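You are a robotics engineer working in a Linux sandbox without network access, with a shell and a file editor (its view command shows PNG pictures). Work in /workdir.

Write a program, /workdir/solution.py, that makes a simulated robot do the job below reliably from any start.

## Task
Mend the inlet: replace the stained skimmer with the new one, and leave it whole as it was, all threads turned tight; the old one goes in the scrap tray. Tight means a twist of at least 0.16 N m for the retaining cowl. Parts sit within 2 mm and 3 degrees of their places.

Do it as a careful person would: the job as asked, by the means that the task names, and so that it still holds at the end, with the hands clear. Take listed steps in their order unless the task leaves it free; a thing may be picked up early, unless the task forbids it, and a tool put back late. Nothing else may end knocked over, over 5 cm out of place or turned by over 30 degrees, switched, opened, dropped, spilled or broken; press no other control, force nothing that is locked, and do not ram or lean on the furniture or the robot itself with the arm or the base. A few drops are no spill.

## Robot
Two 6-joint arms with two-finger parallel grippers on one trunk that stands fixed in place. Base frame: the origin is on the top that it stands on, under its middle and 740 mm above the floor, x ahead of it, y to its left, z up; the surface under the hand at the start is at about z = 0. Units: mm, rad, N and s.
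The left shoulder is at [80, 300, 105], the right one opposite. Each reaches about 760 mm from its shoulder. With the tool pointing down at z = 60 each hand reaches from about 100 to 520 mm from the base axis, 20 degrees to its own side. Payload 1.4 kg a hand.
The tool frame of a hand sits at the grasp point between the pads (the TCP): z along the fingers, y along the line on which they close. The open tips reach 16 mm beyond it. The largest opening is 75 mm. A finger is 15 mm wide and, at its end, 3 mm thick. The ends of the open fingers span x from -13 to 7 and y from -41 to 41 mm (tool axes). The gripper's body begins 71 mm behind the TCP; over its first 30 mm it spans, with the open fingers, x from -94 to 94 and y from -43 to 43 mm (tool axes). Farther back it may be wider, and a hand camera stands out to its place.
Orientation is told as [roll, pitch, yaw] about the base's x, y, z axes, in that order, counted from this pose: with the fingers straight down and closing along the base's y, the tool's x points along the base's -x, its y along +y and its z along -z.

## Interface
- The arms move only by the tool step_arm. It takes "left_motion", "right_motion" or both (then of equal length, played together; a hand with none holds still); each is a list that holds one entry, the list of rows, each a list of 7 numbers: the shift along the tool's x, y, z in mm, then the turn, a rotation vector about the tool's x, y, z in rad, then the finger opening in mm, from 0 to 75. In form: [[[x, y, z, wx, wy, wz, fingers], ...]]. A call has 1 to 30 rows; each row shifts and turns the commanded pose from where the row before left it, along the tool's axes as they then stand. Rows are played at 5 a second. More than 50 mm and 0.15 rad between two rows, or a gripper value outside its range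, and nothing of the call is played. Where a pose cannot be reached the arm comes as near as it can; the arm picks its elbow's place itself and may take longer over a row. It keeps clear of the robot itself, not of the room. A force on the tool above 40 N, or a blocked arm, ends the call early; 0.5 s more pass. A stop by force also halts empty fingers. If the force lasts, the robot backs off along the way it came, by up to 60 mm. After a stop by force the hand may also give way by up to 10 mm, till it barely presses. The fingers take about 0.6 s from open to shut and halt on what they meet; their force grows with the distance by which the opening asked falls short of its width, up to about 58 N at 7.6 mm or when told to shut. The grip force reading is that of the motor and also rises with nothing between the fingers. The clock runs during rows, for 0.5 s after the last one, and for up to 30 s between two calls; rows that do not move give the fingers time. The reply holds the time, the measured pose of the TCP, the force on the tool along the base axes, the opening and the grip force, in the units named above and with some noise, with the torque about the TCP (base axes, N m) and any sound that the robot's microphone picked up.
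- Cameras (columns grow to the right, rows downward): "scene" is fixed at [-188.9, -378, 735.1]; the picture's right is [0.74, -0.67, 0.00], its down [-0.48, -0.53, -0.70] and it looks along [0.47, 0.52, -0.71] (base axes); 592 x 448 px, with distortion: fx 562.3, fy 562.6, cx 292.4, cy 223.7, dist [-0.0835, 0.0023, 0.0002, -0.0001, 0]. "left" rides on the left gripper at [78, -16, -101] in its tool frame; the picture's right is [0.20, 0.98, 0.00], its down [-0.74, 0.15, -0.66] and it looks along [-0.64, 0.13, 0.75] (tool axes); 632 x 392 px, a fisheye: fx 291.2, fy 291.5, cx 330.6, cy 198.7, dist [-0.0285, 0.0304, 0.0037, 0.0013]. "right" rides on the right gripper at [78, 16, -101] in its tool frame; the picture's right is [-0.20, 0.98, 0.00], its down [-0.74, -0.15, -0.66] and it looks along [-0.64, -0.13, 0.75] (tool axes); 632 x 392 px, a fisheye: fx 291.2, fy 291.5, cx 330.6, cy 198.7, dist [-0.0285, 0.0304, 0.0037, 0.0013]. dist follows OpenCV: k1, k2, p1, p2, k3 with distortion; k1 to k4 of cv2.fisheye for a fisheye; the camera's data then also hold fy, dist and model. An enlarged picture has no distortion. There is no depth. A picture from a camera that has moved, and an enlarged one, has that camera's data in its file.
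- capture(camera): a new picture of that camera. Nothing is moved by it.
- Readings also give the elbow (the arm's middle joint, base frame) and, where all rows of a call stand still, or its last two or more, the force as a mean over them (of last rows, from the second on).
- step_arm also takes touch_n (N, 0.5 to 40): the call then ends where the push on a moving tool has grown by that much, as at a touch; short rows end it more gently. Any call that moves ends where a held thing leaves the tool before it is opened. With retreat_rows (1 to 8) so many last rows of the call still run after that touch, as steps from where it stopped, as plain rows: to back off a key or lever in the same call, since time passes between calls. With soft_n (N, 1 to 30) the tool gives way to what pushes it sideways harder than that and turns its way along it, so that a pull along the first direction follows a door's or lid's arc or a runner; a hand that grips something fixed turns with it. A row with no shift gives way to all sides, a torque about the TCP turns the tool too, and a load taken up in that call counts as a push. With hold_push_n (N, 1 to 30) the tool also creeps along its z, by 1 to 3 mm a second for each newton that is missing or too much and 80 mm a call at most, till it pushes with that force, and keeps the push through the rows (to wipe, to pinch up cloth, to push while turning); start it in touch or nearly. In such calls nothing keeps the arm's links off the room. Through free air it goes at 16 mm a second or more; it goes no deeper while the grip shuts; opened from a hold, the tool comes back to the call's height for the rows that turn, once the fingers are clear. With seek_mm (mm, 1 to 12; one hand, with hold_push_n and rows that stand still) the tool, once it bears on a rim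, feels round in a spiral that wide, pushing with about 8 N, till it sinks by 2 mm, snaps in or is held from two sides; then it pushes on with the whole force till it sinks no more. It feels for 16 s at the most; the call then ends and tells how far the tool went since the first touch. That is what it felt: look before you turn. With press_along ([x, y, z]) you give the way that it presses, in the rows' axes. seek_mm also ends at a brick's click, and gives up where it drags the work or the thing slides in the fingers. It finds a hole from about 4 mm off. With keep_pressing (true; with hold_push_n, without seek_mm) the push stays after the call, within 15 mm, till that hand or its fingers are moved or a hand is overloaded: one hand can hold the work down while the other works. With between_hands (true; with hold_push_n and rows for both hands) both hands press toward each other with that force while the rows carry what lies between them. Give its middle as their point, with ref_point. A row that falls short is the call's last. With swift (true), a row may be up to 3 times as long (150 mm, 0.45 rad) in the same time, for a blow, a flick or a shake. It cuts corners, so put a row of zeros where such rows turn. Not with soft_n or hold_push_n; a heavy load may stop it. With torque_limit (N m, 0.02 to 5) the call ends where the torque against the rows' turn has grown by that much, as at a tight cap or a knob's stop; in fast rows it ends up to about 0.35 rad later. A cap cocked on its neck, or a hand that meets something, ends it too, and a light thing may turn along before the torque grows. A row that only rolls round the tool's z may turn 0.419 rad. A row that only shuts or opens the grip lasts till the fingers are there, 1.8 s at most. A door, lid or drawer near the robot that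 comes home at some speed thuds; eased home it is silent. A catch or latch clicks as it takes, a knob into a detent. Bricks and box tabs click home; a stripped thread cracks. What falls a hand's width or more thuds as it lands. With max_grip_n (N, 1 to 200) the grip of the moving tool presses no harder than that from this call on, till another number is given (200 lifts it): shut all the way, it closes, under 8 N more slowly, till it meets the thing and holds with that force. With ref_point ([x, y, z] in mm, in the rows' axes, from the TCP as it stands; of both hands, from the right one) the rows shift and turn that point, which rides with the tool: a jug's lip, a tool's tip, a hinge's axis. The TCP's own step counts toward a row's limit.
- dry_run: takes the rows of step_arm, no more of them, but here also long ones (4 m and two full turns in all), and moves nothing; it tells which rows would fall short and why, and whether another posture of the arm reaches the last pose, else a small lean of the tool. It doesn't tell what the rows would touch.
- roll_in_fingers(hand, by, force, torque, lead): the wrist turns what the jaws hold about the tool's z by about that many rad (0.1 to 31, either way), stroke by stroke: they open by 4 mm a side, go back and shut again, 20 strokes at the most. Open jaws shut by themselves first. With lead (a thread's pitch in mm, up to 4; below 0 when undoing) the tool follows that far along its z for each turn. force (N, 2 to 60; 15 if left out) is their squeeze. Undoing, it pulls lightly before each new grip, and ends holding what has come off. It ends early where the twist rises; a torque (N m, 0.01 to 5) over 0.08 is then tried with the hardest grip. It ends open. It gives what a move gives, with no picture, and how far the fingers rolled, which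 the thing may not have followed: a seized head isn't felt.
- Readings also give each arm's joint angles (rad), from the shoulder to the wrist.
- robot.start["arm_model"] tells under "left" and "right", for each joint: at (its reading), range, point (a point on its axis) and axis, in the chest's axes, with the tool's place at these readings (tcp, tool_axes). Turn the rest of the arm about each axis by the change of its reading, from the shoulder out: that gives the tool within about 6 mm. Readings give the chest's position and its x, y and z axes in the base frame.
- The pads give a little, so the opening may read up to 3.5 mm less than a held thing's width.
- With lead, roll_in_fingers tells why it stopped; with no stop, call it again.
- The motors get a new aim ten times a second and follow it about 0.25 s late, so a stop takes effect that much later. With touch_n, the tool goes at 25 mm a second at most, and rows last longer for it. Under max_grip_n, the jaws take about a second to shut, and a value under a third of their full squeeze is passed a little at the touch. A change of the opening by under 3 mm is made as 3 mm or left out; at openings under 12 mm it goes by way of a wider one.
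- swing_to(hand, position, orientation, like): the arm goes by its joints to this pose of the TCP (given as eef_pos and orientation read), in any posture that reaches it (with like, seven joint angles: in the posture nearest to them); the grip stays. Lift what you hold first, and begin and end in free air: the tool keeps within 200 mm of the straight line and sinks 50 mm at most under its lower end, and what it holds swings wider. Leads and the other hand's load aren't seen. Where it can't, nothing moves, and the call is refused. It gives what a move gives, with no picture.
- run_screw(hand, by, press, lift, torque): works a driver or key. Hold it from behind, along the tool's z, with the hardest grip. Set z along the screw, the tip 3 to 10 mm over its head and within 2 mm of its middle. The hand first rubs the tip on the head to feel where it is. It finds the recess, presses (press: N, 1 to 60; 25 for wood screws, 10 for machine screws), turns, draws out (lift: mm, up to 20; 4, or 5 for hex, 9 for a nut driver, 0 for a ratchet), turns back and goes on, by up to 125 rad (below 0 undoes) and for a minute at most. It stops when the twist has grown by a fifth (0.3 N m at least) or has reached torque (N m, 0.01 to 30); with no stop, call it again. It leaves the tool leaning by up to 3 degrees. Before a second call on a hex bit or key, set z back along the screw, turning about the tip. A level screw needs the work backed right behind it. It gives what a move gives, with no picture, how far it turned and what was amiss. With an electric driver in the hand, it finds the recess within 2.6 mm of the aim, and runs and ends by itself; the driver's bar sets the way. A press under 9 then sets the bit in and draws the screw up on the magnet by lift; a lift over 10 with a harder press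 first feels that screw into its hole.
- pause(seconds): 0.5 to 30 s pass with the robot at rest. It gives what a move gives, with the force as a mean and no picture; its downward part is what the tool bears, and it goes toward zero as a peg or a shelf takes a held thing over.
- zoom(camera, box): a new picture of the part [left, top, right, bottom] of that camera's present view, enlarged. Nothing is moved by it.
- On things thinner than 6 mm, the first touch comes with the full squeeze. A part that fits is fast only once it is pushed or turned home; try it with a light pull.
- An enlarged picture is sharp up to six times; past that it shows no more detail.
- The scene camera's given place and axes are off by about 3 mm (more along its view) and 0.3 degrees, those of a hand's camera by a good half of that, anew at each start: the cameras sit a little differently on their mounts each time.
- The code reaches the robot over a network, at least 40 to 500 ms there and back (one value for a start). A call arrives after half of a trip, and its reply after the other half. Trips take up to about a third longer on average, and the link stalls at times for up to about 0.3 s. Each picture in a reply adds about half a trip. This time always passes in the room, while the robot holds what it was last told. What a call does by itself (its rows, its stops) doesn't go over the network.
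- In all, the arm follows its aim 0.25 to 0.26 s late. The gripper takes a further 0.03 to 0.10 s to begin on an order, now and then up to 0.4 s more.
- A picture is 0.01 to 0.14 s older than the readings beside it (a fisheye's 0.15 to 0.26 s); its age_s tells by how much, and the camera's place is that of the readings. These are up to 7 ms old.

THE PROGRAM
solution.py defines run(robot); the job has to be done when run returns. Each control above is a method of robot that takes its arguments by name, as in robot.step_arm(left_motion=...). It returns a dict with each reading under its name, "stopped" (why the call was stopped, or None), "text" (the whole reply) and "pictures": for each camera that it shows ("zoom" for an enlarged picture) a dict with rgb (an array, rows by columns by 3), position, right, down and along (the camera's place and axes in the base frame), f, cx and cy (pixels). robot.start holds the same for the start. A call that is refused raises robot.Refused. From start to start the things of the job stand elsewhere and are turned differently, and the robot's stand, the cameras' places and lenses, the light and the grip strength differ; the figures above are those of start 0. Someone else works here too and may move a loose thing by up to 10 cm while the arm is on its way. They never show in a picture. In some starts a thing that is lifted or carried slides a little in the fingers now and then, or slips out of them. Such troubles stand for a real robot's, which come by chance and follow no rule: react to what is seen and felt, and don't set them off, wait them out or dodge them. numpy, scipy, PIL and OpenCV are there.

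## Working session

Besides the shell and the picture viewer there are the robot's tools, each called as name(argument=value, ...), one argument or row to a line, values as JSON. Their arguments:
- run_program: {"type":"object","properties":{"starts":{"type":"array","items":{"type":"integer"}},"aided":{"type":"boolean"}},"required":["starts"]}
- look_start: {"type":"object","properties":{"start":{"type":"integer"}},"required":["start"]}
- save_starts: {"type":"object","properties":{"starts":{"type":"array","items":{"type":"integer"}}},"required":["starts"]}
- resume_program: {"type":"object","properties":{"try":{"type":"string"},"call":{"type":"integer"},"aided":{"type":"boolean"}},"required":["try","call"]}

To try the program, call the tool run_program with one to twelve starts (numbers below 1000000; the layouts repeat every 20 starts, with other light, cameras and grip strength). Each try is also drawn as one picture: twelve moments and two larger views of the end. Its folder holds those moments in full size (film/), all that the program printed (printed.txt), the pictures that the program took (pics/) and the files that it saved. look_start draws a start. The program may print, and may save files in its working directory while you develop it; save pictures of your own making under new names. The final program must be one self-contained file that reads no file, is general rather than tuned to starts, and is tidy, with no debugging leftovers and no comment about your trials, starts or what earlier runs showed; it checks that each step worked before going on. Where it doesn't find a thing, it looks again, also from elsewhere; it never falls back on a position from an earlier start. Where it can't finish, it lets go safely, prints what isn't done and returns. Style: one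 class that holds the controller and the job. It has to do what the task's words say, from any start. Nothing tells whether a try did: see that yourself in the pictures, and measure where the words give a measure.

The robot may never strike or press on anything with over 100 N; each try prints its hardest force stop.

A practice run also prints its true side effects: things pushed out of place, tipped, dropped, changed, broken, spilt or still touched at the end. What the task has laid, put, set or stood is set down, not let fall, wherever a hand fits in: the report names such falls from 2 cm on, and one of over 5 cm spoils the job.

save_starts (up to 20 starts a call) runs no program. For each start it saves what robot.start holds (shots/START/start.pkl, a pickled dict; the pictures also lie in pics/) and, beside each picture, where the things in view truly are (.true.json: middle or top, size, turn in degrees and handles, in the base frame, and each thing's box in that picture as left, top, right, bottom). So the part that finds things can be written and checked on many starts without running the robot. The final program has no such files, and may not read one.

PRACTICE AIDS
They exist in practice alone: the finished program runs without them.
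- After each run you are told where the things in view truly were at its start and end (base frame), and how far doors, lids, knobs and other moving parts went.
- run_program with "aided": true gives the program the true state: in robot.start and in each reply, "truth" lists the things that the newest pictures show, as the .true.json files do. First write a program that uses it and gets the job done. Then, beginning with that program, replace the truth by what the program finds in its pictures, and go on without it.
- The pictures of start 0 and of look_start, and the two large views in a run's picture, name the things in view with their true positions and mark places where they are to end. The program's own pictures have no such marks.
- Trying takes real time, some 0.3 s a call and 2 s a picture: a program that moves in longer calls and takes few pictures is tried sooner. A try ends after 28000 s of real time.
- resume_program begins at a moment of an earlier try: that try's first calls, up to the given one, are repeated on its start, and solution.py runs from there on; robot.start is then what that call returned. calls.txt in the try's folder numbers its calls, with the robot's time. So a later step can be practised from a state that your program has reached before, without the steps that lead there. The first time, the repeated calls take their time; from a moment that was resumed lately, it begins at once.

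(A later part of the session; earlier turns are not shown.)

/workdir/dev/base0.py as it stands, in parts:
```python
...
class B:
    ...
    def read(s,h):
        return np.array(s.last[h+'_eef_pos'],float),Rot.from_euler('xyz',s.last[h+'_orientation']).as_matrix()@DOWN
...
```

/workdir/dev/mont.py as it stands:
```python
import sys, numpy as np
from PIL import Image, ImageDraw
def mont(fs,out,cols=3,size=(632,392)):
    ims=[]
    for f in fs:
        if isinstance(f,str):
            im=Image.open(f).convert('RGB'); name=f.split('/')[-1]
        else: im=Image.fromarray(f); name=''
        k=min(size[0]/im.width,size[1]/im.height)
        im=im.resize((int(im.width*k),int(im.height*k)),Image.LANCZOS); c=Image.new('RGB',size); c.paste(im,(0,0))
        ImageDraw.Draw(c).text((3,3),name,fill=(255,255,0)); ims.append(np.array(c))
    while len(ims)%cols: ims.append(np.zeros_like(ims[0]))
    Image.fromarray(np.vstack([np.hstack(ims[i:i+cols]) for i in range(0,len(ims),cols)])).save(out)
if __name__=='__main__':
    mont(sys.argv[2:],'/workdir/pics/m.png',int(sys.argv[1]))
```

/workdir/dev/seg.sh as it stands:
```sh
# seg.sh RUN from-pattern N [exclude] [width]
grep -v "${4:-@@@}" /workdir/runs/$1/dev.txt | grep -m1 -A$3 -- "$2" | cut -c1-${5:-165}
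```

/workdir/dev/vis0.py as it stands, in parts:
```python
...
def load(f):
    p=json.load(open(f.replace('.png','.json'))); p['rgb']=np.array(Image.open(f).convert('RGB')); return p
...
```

```bash
cd /workdir/dev; python3 - <<'E'
import mont,glob,re
fs=[]
for r,ns in (('018_start2',(148,153,157,161)),('018_start12',(155,160,164,167))):
    fs+=['/workdir/runs/%s/s%04d.jpg'%(r,n) for n in ns]
mont.mont(fs,'/workdir/pics/m.png',4,(400,400))
E
for s in 13 18; do bash seg.sh 018_start$s "> fit_part left new" 20 | grep "spares\|max_grip\|fit new" ; echo; done
```

```text
#156 t296   fit spares tr ok 0.77/66 [222.  254.5   1. ] d [ 0.1 -0.6 -0. ] tilt 0.0 yaw 81.7 true [208.0, 255.0] 0.0 0 -98.0
#158 t296   fit new skimm ok 0.80/143 [235.6 288.7   2.6] d [-0.8  5.4 -1.4] tilt 0.5 yaw -0.0 true [220.0, 289.0] 4.0 0 95.0
#161 t304   fit new skimm ok 0.77/134 [235.6 287.6   2.9] d [-0.1 -1.1  0.3] tilt 0.7 yaw 0.0 true [220.0, 289.0] 4.0 0 95.0
#163 t306   fit new skimm ok 0.69/120 [235.5 287.1   3.2] d [-0.1 -0.5  0.3] tilt 0.4 yaw 0.0 true [220.0, 289.0] 4.0 0 95.0
#165 t308   fit new skimm ok 0.66/116 [235.5 287.1   3.2] d [-0. -0.  0.] tilt 0.4 yaw 0.0 true [220.0, 289.0] 4.0 0 95.0
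#166 t311   . 6 rows {'max_grip_n': 200.0} l [237.  287.5  20.4] [   0.2   -0.1 -104.1] F [0.1, -1.0, 4.3] 0.02 w 36.6 60.5 q1.00
#169 t314   fit new skimm ok 0.66/108 [236.6 286.5   9. ] d [ 1.2 -1.   0.1] tilt 0.8 yaw -104.1 true [221.0, 288.0] 9.0 0 95.0

#149 t296   fit spares tr ok 0.73/66 [307.2 200.4  -0.4] d [-0.   0.2 -2.7] tilt 0.1 yaw 68.0 true [328.0, 196.0] 0.0 0 -113.0
#151 t296   fit new skimm ok 0.78/137 [325.5 179.9  -0. ] d [ 0.7  0.3 -4. ] tilt 0.8 yaw -0.0 true [343.0, 176.0] 4.0 0 178.0
#154 t303   fit new skimm ok 0.73/126 [324.9 178.2   0.1] d [-0.6 -1.7  0.2] tilt 0.7 yaw -0.0 true [343.0, 176.0] 4.0 0 178.0
#156 t305   fit new skimm ok 0.71/122 [324.5 178.3   0.8] d [-0.4  0.1  0.7] tilt 0.7 yaw -0.0 true [343.0, 176.0] 4.0 0 178.0
#159 t308   fit new skimm ok 0.72/126 [324.4 177.9   0.8] d [-0.1 -0.4 -0. ] tilt 0.7 yaw -0.0 true [343.0, 176.0] 4.0 0 178.0
#160 t311   . 6 rows {'max_grip_n': 200.0} l [324.4 178.5  17.9] [  0.1   0.  -24.2] F [0.9, -0.8, 1.6] 0.01 w 36.8 53.2 q0.88
#163 t314   fit new skimm ok 0.73/118 [325.1 178.4   6.8] d [0.1 0.6 0.2] tilt 0.6 yaw -24.2 true [344.0, 176.0] 9.0 0 178.0
```

View /workdir/pics/m.png

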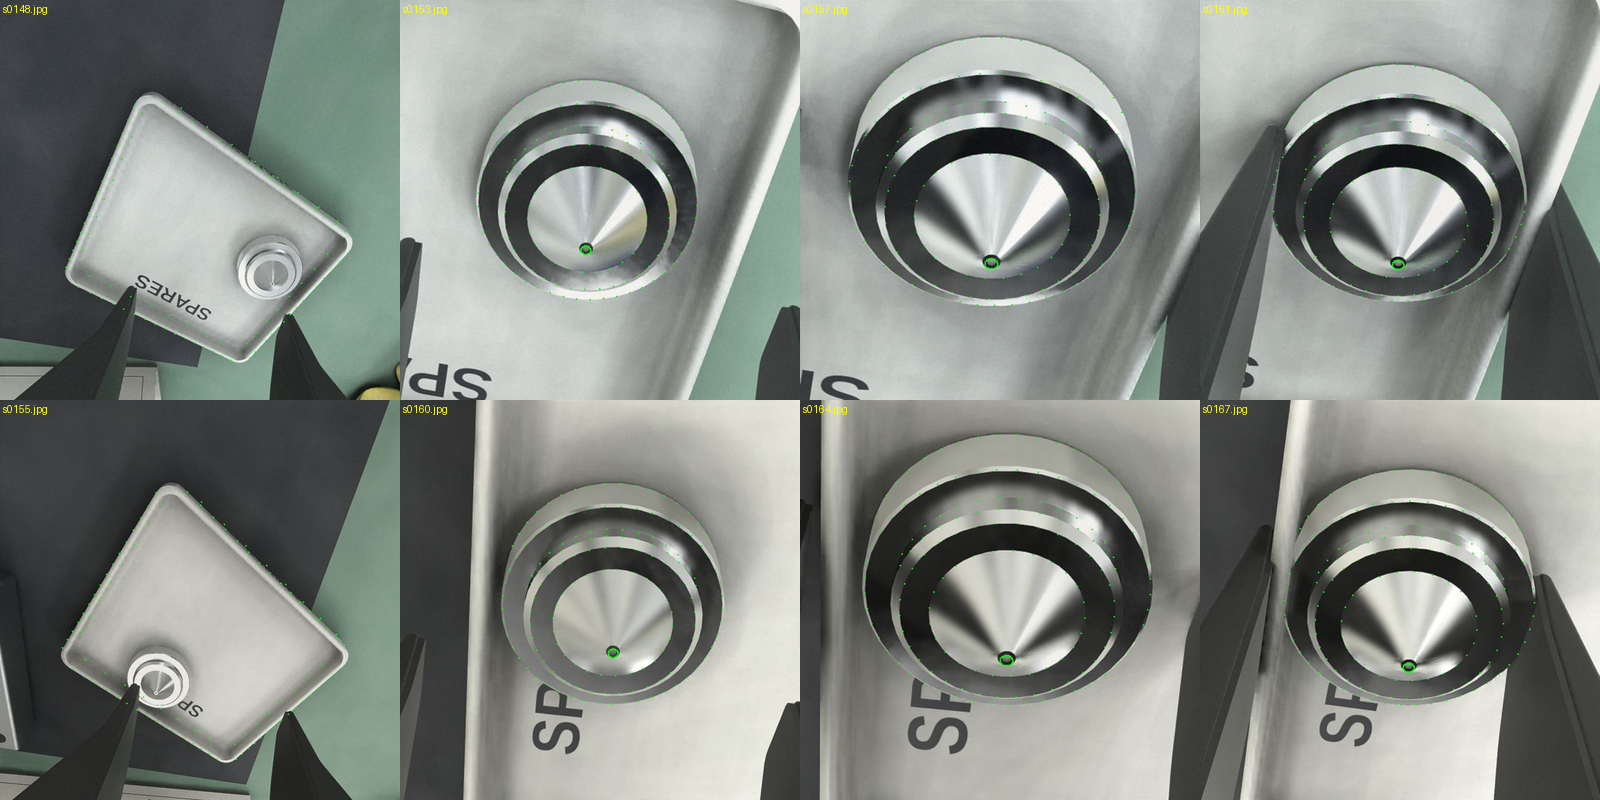

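```bash
cd /workdir/dev; cat > scan.py <<'E'
import sys,re,glob,numpy as np,ast
# summary of anomalies in runs
for d in sorted(glob.glob('/workdir/runs/%s_*'%sys.argv[1]),key=lambda s:int(s.split('start')[-1])):
    L=open(d+'/dev.txt').read().split('\n'); F=[]; sh={}; out=[]; lr=[]; tw=[]; tight=False; W=[]
    for l in L:
        g=re.search(r' F (\[.*?\]) (\S+) w (\S+) (\S+)',l)
        if g:
            if float(g[4])<2: F.append(np.linalg.norm(ast.literal_eval(g[1])))
            if tight and float(g[4])>20: tw.append(float(g[2]))
            if 'max_grip' in l and 20<float(g[3])<45: W.append(g[3])
        g=re.search(r'fit (.{9}) ok (\S+)/(\d+)',l)
        if g: sh[g[1][:3]]=min(sh.get(g[1][:3],(9,0)),(float(g[2]),int(g[3])))
        g=re.search(r'learn (\S+)',l)
        if g: lr.append(float(g[1]))
        if '> tighten' in l: tight=True
        if 'FAIL' in l or '!!' in l or ('NOTE' in l and 'torque grew' not in l and 'push on' not in l and 'stops so far' not in l[:40]): out.append(l[:150])
    print(d.split('/')[-1],'Fopen95 %.1f max %.1f'%(np.percentile(F,95),max(F)),'learn',max(lr),{k:v[0] for k,v in sh.items()},'W',*W,'tw',tw[:30],L[-2])
    for l in out[:int(sys.argv[2]) if len(sys.argv)>2 else 5]: print('     ',l)
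E
python3 scan.py 018 3; python3 - <<'E'
import json,numpy as np
for n in range(20):
    T={}
    for c in('scene','left','right'):
        for t in json.load(open(f'/workdir/shots/{n}/pics/000_{c}.true.json'))['things']:
            if 'centre' in t: T[t['name']]=t
    s,k=T['spares tray'],T['new skimmer']; a=np.radians(s['yaw']); d=np.subtract(k['centre'][:2],s['centre'][:2])
    print(n,np.round([d@[np.cos(a),np.sin(a)],d@[-np.sin(a),np.cos(a)]]),T['inlet block']['yaw'],end=' | ')
E
```

```text
018_start0 Fopen95 1.7 max 2.6 learn 1.9 {'scr': 0.9, 'inl': 0.74, 'spa': 0.75, 'ret': 0.74, 'sta': 0.64, 'new': 0.7} W 37.3 36.7 36.9 37.2 tw [0.01, 0.2, 0.28, 0.23, 0.31, 0.28, 0.39, 0.57] #336 t563 real 1123 cpu 68
018_start1 Fopen95 2.0 max 2.9 learn 2.0 {'scr': 0.9, 'inl': 0.77, 'spa': 0.72, 'ret': 0.77, 'sta': 0.66, 'new': 0.65} W 37.3 36.7 36.9 37.3 tw [0.12, 0.26, 0.27, 0.29, 0.3, 0.33, 0.38, 0.59] #353 t662 real 1236 cpu 71
      #19 t40   fit spares tr FAIL 0.48/39 [242.3 187.6  17.1] d [-8.9 -2.3 17.1] tilt 0.0 yaw 13.6 true [260.0, 198.0] 0.0 0 -77.0
      #20 t40   fit spares tr FAIL 0.14/12 [308.  259.9  14. ] d [-3.1 -1.9 14. ] tilt 0.0 yaw 90.4 true [260.0, 198.0] 0.0 0 -77.0
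018_start2 Fopen95 2.2 max 2.7 learn 2.1 {'scr': 0.88, 'inl': 0.93, 'spa': 0.77, 'ret': 0.8, 'sta': 0.65, 'new': 0.74} W 37.3 37.0 38.9 tw [] #274 t434 real 898 cpu 74
      #164 t323 !! lose RuntimeError('the new skimmer slipped out of the fingers')
      #164 t323 !! seat RuntimeError('the new skimmer slipped out of the fingers')
      #164 t323 !! fit_part RuntimeError('the new skimmer slipped out of the fingers')
018_start5 Fopen95 1.8 max 2.2 learn 1.4 {'scr': 1.0, 'inl': 0.76, 'spa': 0.76, 'ret': 0.8, 'sta': 0.69, 'new': 0.68} W 37.3 36.7 37.0 37.3 tw [0.04, 0.29, 0.26, 0.3, 0.3, 0.29, 0.46, 0.84] #330 t654 real 1158 cpu 68
018_start6 Fopen95 1.8 max 3.1 learn 1.8 {'scr': 0.97, 'inl': 0.8, 'spa': 0.72, 'ret': 0.82, 'sta': 0.73, 'new': 0.6} W 37.2 36.3 36.9 37.2 tw [0.01, 0.2, 0.26, 0.27, 0.29, 0.24, 0.28, 0.52, 0.81] #327 t540 real 1119 cpu 70
018_start12 Fopen95 1.9 max 4.3 learn 1.6 {'scr': 0.91, 'inl': 0.62, 'spa': 0.8, 'ret': 0.82, 'sta': 0.63, 'new': 0.68} W 37.2 36.4 39.3 tw [] #319 t743 real 1260 cpu 70
      #178 t386   fit inlet blo FAIL 0.50/57 [266.6  36.7  -1.3] d [ 0.8  0.7 -0.9] tilt 0.0 yaw 2.5 true [289.0, 37.0] 0.0 0 -87.0
      #186 t397   fit inlet blo FAIL 0.49/57 [266.4  37.5  -3.2] d [ 0.6  1.5 -2.8] tilt 0.0 yaw 2.5 true [289.0, 37.0] 0.0 0 -87.0
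      #190 t403   fit inlet blo FAIL 0.45/52 [266.4  35.3  -1.3] d [ 0.6 -0.6 -0.9] tilt 0.0 yaw 2.5 true [289.0, 37.0] 0.0 0 -87.0
018_start13 Fopen95 2.0 max 3.2 learn 1.7 {'scr': 0.88, 'inl': 0.79, 'spa': 0.74, 'ret': 0.78, 'sta': 0.66, 'new': 0.63} W 37.3 37.0 36.6 37.3 tw [0.01, 0.19, 0.28, 0.28, 0.29, 0.26, 0.33, 0.48, 0.28, 0.27, 0.56] #354 t618 real 1189 cpu 73
      #19 t39   fit spares tr FAIL 0.46/39 [202.4 247.5  20.4] d [-13.2  -1.7  20.4] tilt 0.0 yaw 171.6 true [208.0, 255.0] 0.0 0 -98.0
      #20 t39   fit spares tr FAIL 0.26/22 [300.7 311.5  -3.8] d [-5.   8.2 -3.8] tilt 0.0 yaw 90.0 true [208.0, 255.0] 0.0 0 -98.0
      #21 t39   fit spares tr FAIL 0.24/21 [368.  204.4  13.7] d [-9.6 -2.8 13.7] tilt 0.0 yaw 90.0 true [208.0, 255.0] 0.0 0 -98.0
018_start18 Fopen95 1.9 max 2.6 learn 2.0 {'scr': 0.88, 'inl': 0.81, 'spa': 0.73, 'ret': 0.81, 'sta': 0.63, 'new': 0.71} W 37.4 36.8 36.8 37.4 tw [-0.07, 0.12, 0.25, 0.29, 0.28, 0.35, 0.43, 0.68] #338 t618 real 1239 cpu 71
0 [-17.   8.] -90.0 | 1 [ 30. -18.] -90.0 | 2 [-37. -13.] -90.0 | 3 [-19.  -0.] -90.0 | 4 [-15. -24.] -90.0 | 5 [ 21. -19.] -90.0 | 6 [23. -6.] -90.0 | 7 [43. -6.] -90.0 | 8 [43. 22.] -90.0 | 9 [ 20. -18.] -90.0 | 10 [-15.  -6.] -90.0 | 11 [23.  5.] -90.0 | 12 [11. 31.] -90.0 | 13 [-35.   7.] -90.0 | 14 [0. 0.] -90.0 | 15 [26. -5.] -90.0 | 16 [-34.  15.] -90.0 | 17 [22.  8.] -90.0 | 18 [13. 22.] -90.0 | 19 [-16. -22.] -90.0 | 
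```

```bash
cd /workdir/dev; wc -l core3.py; sed -n 1,420p core3.py
```

```text
1104 core3.py
"""Replaces the stained skimmer of an ion inlet.

The left hand unscrews the cowl and sets it and the parts above the skimmer aside, the right hand takes
the stained skimmer to the scrap tray, and the left hand builds the inlet up again on the new skimmer.
Things are found by laying models of their edges on the pictures. Each arm learns its joint errors from
views of the inlet block. Lengths are in mm, and a part's pose is that of the middle of its foot.
"""
import cv2
import numpy as np
from scipy.ndimage import map_coordinates
from scipy.optimize import least_squares
from scipy.spatial.transform import Rotation

UP = np.array([0.0, 0.0, 1.0])
DOWN = np.diag([-1.0, 1.0, -1.0])
SIDE = {"left": 1, "right": -1}
JOINTS = [0, 1, 3, 4, 5, 6]
WRIST = 3
# Likely size of an arm's errors: joint offsets, sag per N m, shift and turn of the camera on its mount.
ARM_SPREAD = np.r_[np.radians([1.5, 1.5, 1.5, 2.5, 2.5, 2.5, 0.15, 0.3, 0.6]), [0.3] * 3, np.radians([0.25] * 3)]

# A finger in tool axes, y counted from its pad: the outline that the camera sees, and its tip and root.
FINGER_OUTLINE = np.array([[6.1, 7.1, -10.7], [6.1, 2.6, 14.8], [5.4, 1.1, 16.0],
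                           [4.2, 0.2, 16.0], [-5.8, -0.2, 14.8], [-31.0, 0.6, -13.9]])
FINGER_TIP = np.array([[7, 0, 16], [7, 4, 16], [-7, 4, 16], [-7, 0, 16]], float)
FINGER_ROOT = np.array([[7, 0, -71], [7, 32, -71], [-85, 32, -71], [-85, 0, -71]], float)
GRIPPER_BODY = np.array([[x, y, -71] for x in np.linspace(-94, 100, 9) for y in (-43, 0, 43)], float)
TIPS = 16.0

BLOCK, SPARES, SCRAP = "inlet block", "spares tray", "scrap tray"
COWL, UPPER, OLD, NEW = "retaining cowl", "stack of rings and cones", "stained skimmer", "new skimmer"
BLOCK_TOP, TRAY_FLOOR, TRAY_RIM = 32.0, 4.0, 16.0
THREAD_PITCH, THREAD_LENGTH = 1.5, 4.5
TURNING_GRIP = 30.0
LIGHT, BLUE, RED = range(3)
NEAR, ALL, FAR = 1, 0, -1
# Round edges: radius, height, the side that shows, the picture layer, and the sign of its step inward (0: either).
SKIMMER_RINGS = [(19, 0, NEAR, LIGHT, 0), (18.8, 8.7, ALL, LIGHT, 0), (15.1, 9, NEAR, LIGHT, 0), (15.1, 11.6, NEAR, LIGHT, 0),
                 (13.85, 12.8, ALL, LIGHT, 0), (10.05, 12.9, ALL, LIGHT, 0), (0.8, 21.9, ALL, LIGHT, -1)]
UPPER_RINGS = [(19, 0.1, NEAR, LIGHT, 0), (18.9, 9, NEAR, BLUE, -1), (19, 17.9, NEAR, BLUE, 1), (18.9, 27.1, NEAR, BLUE, 1),
               (19, 26.9, NEAR, LIGHT, -1), (19, 34.9, NEAR, LIGHT, 1), (19, 35.5, FAR, LIGHT, 0), (15.1, 38.25, NEAR, LIGHT, 1),
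               (13.85, 39.55, NEAR, LIGHT, -1), (2.4, 55.5, ALL, BLUE, -1)]
COWL_RINGS = [(27, 0, NEAR, BLUE, 1), (26.75, 55.6, NEAR, LIGHT, 0), (26.1, 56.4, FAR, BLUE, 1),
              (25.2, 57, NEAR, LIGHT, 0), (15.7, 57, ALL, LIGHT, 0)]
# Tiers are (radius, top) of cylinders that enclose a part; seat is the height of its foot on the block.
PARTS = {
    COWL: dict(rings=COWL_RINGS, tiers=[(27, 57)], seat=36.0, grasp=22.0),
    UPPER: dict(rings=UPPER_RINGS, tiers=[(19, 40), (10, 56)], seat=53.0, grasp=17.5),
    OLD: dict(rings=SKIMMER_RINGS, tiers=[(19, 13), (8, 22)], seat=44.0, grasp=18.0),
    NEW: dict(rings=SKIMMER_RINGS, tiers=[(19, 13), (8, 22)], seat=44.0, grasp=17.5),
}
BOSS_TIERS = [(27, 36), (22, 44), (15, 48)]


# ---- poses

def frame(place=(0, 0, 0), turn=(0, 0, 0)):
    pose = np.eye(4)
    pose[:3, :3] = cv2.Rodrigues(np.array(turn, float))[0]
    pose[:3, 3] = place
    return pose


def upright(place, yaw):
    pose = frame(place, UP * yaw)
    pose[:3, :3] = pose[:3, :3] @ DOWN
    return pose


def inverse(pose):
    back = np.eye(4)
    back[:3, :3] = pose[:3, :3].T
    back[:3, 3] = -pose[:3, :3].T @ pose[:3, 3]
    return back


def carry(pose, points):
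    return np.asarray(points, float) @ pose[:3, :3].T + pose[:3, 3]


def gap(start, end):
    """Shift and turn, in the common frame, that lead from one pose to another."""
    return np.r_[end[:3, 3] - start[:3, 3], Rotation.from_matrix(end[:3, :3] @ start[:3, :3].T).as_rotvec()]


def moved(pose, shift, turn=(0, 0, 0)):
    out = frame(pose[:3, 3] + shift, turn)
    out[:3, :3] = out[:3, :3] @ pose[:3, :3]
    return out


def heading(pose):
    return np.arctan2(-pose[0, 1], pose[1, 1])


def tilt(pose):
    return np.arccos(min(1.0, abs(pose[2, 2])))


def wrap(angle, period=2 * np.pi):
    return (angle + period / 2) % period - period / 2


def unit(vectors):
    return vectors / np.maximum(np.linalg.norm(vectors, axis=-1, keepdims=True), 1e-9)


def steps(reach, step):
    count = int(round(reach / step))
    return np.arange(-count, count + 1) * step


def grid(*axes):
    return np.stack(np.meshgrid(*axes), -1).reshape(-1, len(axes))


# ---- edge models: rows of point, tangent, picture layer, sign of the step to the tangent's left, weight

def ring(radius, height, count, centre=(0, 0), mark=(LIGHT, 1, 1)):
    a = np.linspace(0, 2 * np.pi, count, endpoint=False)
    return np.c_[centre[0] + radius * np.cos(a), centre[1] + radius * np.sin(a), np.full(count, float(height)),
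                 -np.sin(a), np.cos(a), np.zeros(count), np.tile(mark, (count, 1))]


def line(start, end, count, margin, mark):
    start, end = np.array(start, float), np.array(end, float)
    share = np.linspace(margin, 1 - margin, count)[:, None]
    return np.c_[start + share * (end - start), np.tile([*unit(end - start), *mark], (count, 1))]


def rectangle(half, height, count, mark):
    corners = np.c_[np.array([[1, 1], [-1, 1], [-1, -1], [1, -1]]) * half, [height] * 4]
    return np.vstack([line(a, b, count, 0.08, mark) for a, b in zip(corners, np.roll(corners, -1, 0))])


def edges_of(name, eye):
    """The edges of a thing that show from the point eye, both in the thing's own frame."""
    if name == BLOCK:
        holes = [ring(3.8, BLOCK_TOP, 14, centre, (LIGHT, -1, 1)) for centre in grid([-40, 40], [-40, 40])]
        return np.vstack(holes + [rectangle([50, 50], BLOCK_TOP - 1.3, 18, (LIGHT, 1, 0.15))])
    if name in (SPARES, SCRAP):
        mark = (LIGHT if name == SPARES else RED, 1, 0.3)
        foot, floor, rim = (rectangle([65 - inset, 55 - inset], height, 16, mark) for inset, height in ((1, 1), (4, 5), (0.5, 15.5)))
        near = np.cross(foot[:, 3:6], eye - foot[:, :3])[:, 2:] < 0
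        return np.where(near, foot, rim) if name == SCRAP else np.vstack([rim, np.where(near, foot, floor)[::2]])
    pieces = []
    for radius, height, side, layer, sign in PARTS[name]["rings"]:
        curve = ring(radius, height, int(np.clip(2.5 * radius, 24, 48)), mark=(layer, sign, 1))
        facing = (unit(curve[:, :2]) * unit(eye[:2] - curve[:, :2])).sum(1)
        pieces.append(curve[side * facing >= 0.2 * abs(side)])
    return np.vstack(pieces)


def behind_cylinder(eye, points, foot, radius, height):
    levels = foot[2] + np.linspace(0, height, 12)[:, None]
    share = (levels - points[:, 2]) / (eye[2] - points[:, 2])
    crossing = points[:, :2] + share[..., None] * (eye[:2] - points[:, :2])
    return ((share > 0) & (np.linalg.norm(crossing - foot[:2], axis=-1) < radius)).any(0)


# ---- pictures

def camera_pose(picture):
    pose = frame(picture["position"])
    pose[:3, :3] = Rotation.from_matrix(np.array([picture[k] for k in ("right", "down", "along")]).T).as_matrix()
    return pose


def project(picture, points):
    """Pixels of points given in the camera's frame."""
    x, y, z = np.moveaxis(points, -1, 0)
    k = picture.get("dist")
    if picture.get("model") == "fisheye":
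        off = np.hypot(x, y) + 1e-9
        angle = np.arctan2(off, z)
        square = angle * angle
        scale = angle * (1 + square * (k[0] + square * (k[1] + square * (k[2] + square * k[3])))) / off
    else:
        scale = 1 / np.maximum(z, 1.0)
        if k is not None:
            square = np.minimum((x * x + y * y) * scale * scale, 1.5)
            scale = scale * (1 + square * (k[0] + square * k[1]))
    return np.stack([picture["cx"] + picture["f"] * x * scale, picture["cy"] + picture.get("fy", picture["f"]) * y * scale], -1)


def as_view(picture, eye):
    """A picture with its camera's pose, its layers and a mask of the pixels that may be used."""
    red, green, blue = np.log(np.moveaxis(picture["rgb"], -1, 0).astype(np.float32) + 15)
    rows, columns = np.indices(blue.shape)[:, 3:-3, 3:-3]
    lit = np.hypot(columns - picture["cx"], rows - picture["cy"]) < (1.1 * picture["f"] if picture.get("model") == "fisheye" else np.inf)
    return dict(picture, eye=eye, layers=np.stack([blue, blue - red, red - green]), free=np.pad(lit.astype(np.uint8), 3))


def blurred(view, blur):
    return np.stack([cv2.GaussianBlur(layer, (0, 0), blur) for layer in view["layers"]])


def pixel_index(view, pixels):
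    height, width = view["free"].shape
    pixels = np.clip(np.rint(pixels), 0, [width - 1, height - 1]).astype(int)
    return pixels[..., 1] * width + pixels[..., 0]


def outline(view, pose, curve):
    """Pixels of a curve and the normals that point to its left as the camera sees it."""
    pose = inverse(view["eye"]) @ pose
    pixels = project(view, carry(pose, curve[:, :3]))
    along = unit(project(view, carry(pose, curve[:, :3] + 0.2 * curve[:, 3:6])) - pixels)
    return pixels, np.c_[along[:, 1], -along[:, 0]]


def pixels_per_mm(view, pose):
    return view["f"] / np.linalg.norm(pose[:3, 3] + 20 * UP - view["eye"][:3, 3])


def sweep(view, model, poses, shifts, grain):
    """For each pose the shift that lays the model best on edges, as (score, pose), the best first."""
    blur = max(0.8, 0.6 * grain * pixels_per_mm(view, poses[len(poses) // 2]))
    free = cv2.erode(view["free"], np.ones((2 * int(1.5 * blur) + 1,) * 2, np.uint8))
    down, right = (slope.reshape(-1) for slope in np.gradient(blurred(view, blur), axis=(1, 2)) * (free * blur / 0.07))
    back, rated = inverse(view["eye"]), []
    for pose in poses:
        curve = model(pose)
        normals = outline(view, pose, curve)[1]
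        points = carry(back @ pose, curve[:, :3])[None] + (shifts @ back[:3, :3].T)[:, None]
        index = pixel_index(view, project(view, points)) + curve[:, 6].astype(int) * free.size
        slope = right[index] * normals[:, 0] + down[index] * normals[:, 1]
        score = np.tanh(np.where(curve[:, 7] == 0, np.abs(slope), slope * curve[:, 7])).mean(1)
        rated.append((score.max(), moved(pose, shifts[score.argmax()])))
    return sorted(rated, key=lambda item: -item[0])


def find_edges(layers, curve, pixels, normals, reach):
    """For each point of a curve the steepest fitting edge along its normal, and whether there is one."""
    offsets = steps(reach, 0.5)
    at = pixels[:, None] + offsets[:, None] * normals[:, None]
    profile = map_coordinates(layers, [curve[:, 6:7] + 0 * offsets, at[..., 1], at[..., 0]], order=1, mode="nearest")
    slope = 2 * np.gradient(profile, axis=1)
    slope = np.where(curve[:, 7:8] == 0, np.abs(slope), slope * curve[:, 7:8])
    best, peak = slope.argmax(1), slope.max(1)
    weight = np.clip(slope - 0.5 * peak[:, None], 0, None) * (np.abs(offsets - offsets[best, None]) < 2.1)
    offset = (weight * offsets).sum(1) / (weight.sum(1) + 1e-9)
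    return pixels + offset[:, None] * normals, (peak > 0.03) & (best > 0) & (best < len(offsets) - 1)


def fit_edges(view, curve, pose, spread, reaches):
    """Fits a curve's pose to edges. Gives the pose, which of the points in view lie on edges, and the covariance."""
    curve = curve[view["free"].ravel()[pixel_index(view, outline(view, pose, curve)[0])] > 0]
    if len(curve) < 20:
        return pose, np.zeros(1), None
    layers, back, x = blurred(view, 0.9), inverse(view["eye"]), np.zeros(6)

    def posed(v):
        return pose @ frame(v[:3] * spread[:3], v[3:] * spread[3:])

    def misses(v):
        return ((project(view, carry(back @ posed(v), curve[:, :3])) - edges) * normals).sum(1)

    for number, reach in enumerate(reaches, 1):
        pixels, normals = outline(view, posed(x), curve)
        edges, good = find_edges(layers, curve, pixels, normals, max(reach, 3.0))
        weight = good * (curve[:, 8] if number == len(reaches) else 1.0) / max(0.6, reach / 5)
        fit = least_squares(lambda v: np.r_[misses(v) * weight, v], x, loss="soft_l1", max_nfev=20)
        x = fit.x
    on_edge = good & (np.abs(misses(x)) * np.sqrt(curve[:, 8]) < 1.5)
    return posed(x), on_edge, np.linalg.pinv(fit.jac.T @ fit.jac) * np.outer(spread, spread)


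def spot(view, model, guess, reach, grain, spread, swing=0.0, axis=UP):
    """Fits a model that lies within reach of a guess, and may be turned by swing about one of its axes."""
    size = np.linalg.norm(model(guess)[:, :3], axis=1).mean()
    along = unit(guess[:3, 3] + 20 * UP - view["eye"][:3, 3])
    across = unit(np.cross(along, view["eye"][:3, 1]))
    axes = np.array([across, np.cross(along, across), along])

    def best_near(pose, span, step, turn, depths):
        poses = [pose @ frame(turn=np.multiply(axis, angle)) for angle in steps(turn, 1.5 * step / size)]
        return sweep(view, model, poses, grid(steps(span, step), steps(span, step), depths) @ axes, step)[0]

    rough = [guess] + [best_near(guess, reach, grain, swing, [depth * grain])[1] for depth in (-4, 0, 4)]
    fine = [best_near(pose, 1.4 * grain, grain / 3, min(swing, grain / size), steps(3 * grain, grain)) for pose in rough]
    pose = max(fine, key=lambda item: item[0])[1]
    reaches = np.array([1.2, 0.6, 0.3, 0.0] if grain > 1 else [0.7, 0.4, 0.0]) * grain * pixels_per_mm(view, pose)
    return fit_edges(view, model(pose), pose, np.array(spread, float), reaches)


class InletJob:
    def __init__(self, robot):
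        self.robot = robot
        self.state = dict(robot.start)
        self.lens = dict(robot.start["pictures"])
        self.chest = np.array(robot.start["chest position"], float)
        self.arm = {hand: {key: np.array(robot.start["arm_model"][hand][key], float)
                           for key in ("at", "range", "point", "axis", "tcp", "tool_axes")} for hand in SIDE}
        self.mount = {hand: inverse(self.reading(hand)) @ camera_pose(self.lens[hand]) for hand in SIDE}
        self.errors = {hand: np.zeros(len(ARM_SPREAD)) for hand in SIDE}
        self.opening = {hand: 75.0 for hand in SIDE}
        self.wrist_reserve = 0.04
        self.poses = {}
        self.built = {name: PARTS[name]["seat"] for name in (OLD, UPPER, COWL)}
        self.held = {}
        self.block_for_left = None

    # ---- the arms as they truly stand

    def reading(self, hand):
        pose = frame(self.state[hand + "_eef_pos"])
        pose[:3, :3] = Rotation.from_euler("xyz", self.state[hand + "_orientation"]).as_matrix() @ DOWN
        return pose

    def chain(self, hand, angles):
        """The tool's pose at these joint angles, with each joint's axis and a point on it."""
        arm, pose, axes, points = self.arm[hand], frame(self.chest), [], []
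        for joint, angle in zip(JOINTS, angles):
            axis, point = unit(arm["axis"][joint]), arm["point"][joint]
            axes.append(pose[:3, :3] @ axis)
            points.append(carry(pose, point))
            link = frame(turn=axis * (angle - arm["at"][joint]))
            link[:3, 3] = point - link[:3, :3] @ point
            pose = pose @ link
        tool = frame(arm["tcp"])
        tool[:3, :3] = unit(arm["tool_axes"]).T
        return pose @ tool, np.array(axes), np.array(points)

    def true_pose(self, hand, angles, errors):
        tool, axes, points = self.chain(hand, angles)
        masses = np.array([1.2, 1.0, 0.7, 0.9])
        centres = np.array([(points[1] + points[2]) / 2, (points[2] + points[3]) / 2, points[4], points[5] + 60 * tool[:3, 2]])
        angles = angles + errors[:6]
        for joint in (1, 2, 3):
            moment = masses[joint - 1:] @ (centres[joint - 1:] - points[joint])
            angles[joint] += errors[5 + joint] * np.cross(moment, -9.81e-3 * UP) @ axes[joint]
        return self.chain(hand, angles)[0]

    def solve(self, hand, goal, angles=None, as_read=False):
        """Joint angles for a pose and their least room to a limit. At the wrist's limit the tool leans instead."""
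        arm = self.arm[hand]
        low, high = arm["range"][JOINTS].T
        highest = np.inf if as_read else high[WRIST] - self.wrist_reserve
        if angles is None:
            angles = np.r_[self.bearing(hand, goal[:3, 3]) * arm["axis"][0, 2], arm["at"][JOINTS[1:5]], 0.0]
        for _ in range(40):
            tool, axes, points = self.chain(hand, angles)
            miss = gap(tool if as_read else self.true_pose(hand, angles, self.errors[hand]), goal) * np.repeat([1, 200], 3)
            slope = np.vstack([np.cross(axes, tool[:3, 3] - points).T, 200 * axes.T])
            step = np.linalg.solve(slope.T @ slope + np.eye(6), slope.T @ miss)
            if angles[WRIST] + step[WRIST] > highest:
                miss -= slope[:, WRIST] * (highest - angles[WRIST])
                slope[:3, WRIST] = 0
                step = np.linalg.solve(slope.T @ slope + np.eye(6), slope.T @ miss)
                step[WRIST] = highest - angles[WRIST]
            angles = angles + step / max(1.0, np.abs(step).max() / 0.35)
            if np.abs(step).max() < 2e-4:
                return angles, np.delete(np.minimum(angles - low, high - angles), WRIST).min()
        return angles, -1.0

    def bearing(self, hand, place):
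        way = place - self.chest - self.arm[hand]["point"][0]
        return np.arctan2(way[1], way[0])

    def angles(self, hand):
        rounded = np.array(self.state[hand + "_joint angles"], float)[JOINTS]
        return self.solve(hand, self.reading(hand), rounded, as_read=True)[0]

    def tool(self, hand):
        return self.true_pose(hand, self.angles(hand), self.errors[hand])

    def camera(self, hand, errors):
        return self.mount[hand] @ frame(errors[9:12], errors[12:])

    def yaw(self, hand, pose):
        """A pose's yaw, counted so that it has no jump within the hand's range."""
        middle = -0.85 * SIDE[hand]
        return middle + wrap(heading(pose) - middle)

    # ---- what is where

    def where(self, name):
        if name in self.built:
            return self.poses[BLOCK] @ frame(UP * self.built[name])
        if name in self.held:
            hand, grip = self.held[name]
            return self.tool(hand) @ grip
        return self.poses[name]

    def ground(self, place):
        """The height of what lies under a place."""
        for name, half, height in ((BLOCK, (50, 50), BLOCK_TOP), (SPARES, (60, 50), TRAY_FLOOR), (SCRAP, (60, 50), TRAY_FLOOR)):
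            if name in self.poses and (np.abs(carry(inverse(self.poses[name]), [*place[:2], 0])[:2]) < half).all():
                return height
        return 0.0

    def obstacles(self, but=None):
        """Upright prisms, each a pose, the half sides of a rectangle, a radius round that, and the height of the top."""
        block = self.poses[BLOCK]
        prisms = [(block, (50, 50), 0, BLOCK_TOP)] + [(block, (0, 0), radius, top) for radius, top in BOSS_TIERS]
        for name in (*self.built, *self.poses):
            if name in PARTS and name != but and name not in self.held:
                pose = self.where(name)
                prisms += [(pose, (0, 0), radius, pose[2, 3] + top) for radius, top in PARTS[name]["tiers"]]
            elif name in (SPARES, SCRAP):
                for x, y, half in ((61, 0, (4, 55)), (-61, 0, (4, 55)), (0, 51, (65, 4)), (0, -51, (65, 4))):
                    prisms.append((self.poses[name] @ frame([x, y, 0]), half, 0, TRAY_RIM))
        return prisms

    def hull(self, hand, opening, laden=True):
        """Points on the outside of the gripper and of what it holds, in tool axes."""
        finger = np.vstack([FINGER_TIP + share * (FINGER_ROOT - FINGER_TIP) for share in (0, 0.06, 0.13, 0.25, 0.4, 0.6, 0.8, 1)])
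        finger = finger + [0, opening / 2, 0]
        points = [finger, finger * [1, -1, 1], GRIPPER_BODY]
        for name, (holder, grip) in self.held.items():
            if holder == hand and laden:
                points += [carry(grip, ring(share * PARTS[name]["tiers"][0][0], 0, 16)[:, :3]) for share in (0.4, 1)]
        return np.vstack(points)

    @staticmethod
    def distances(points, prisms):
        """How far each point is beside each prism, and how far above its top."""
        beside, above = [], []
        for pose, half, radius, top in prisms:
```

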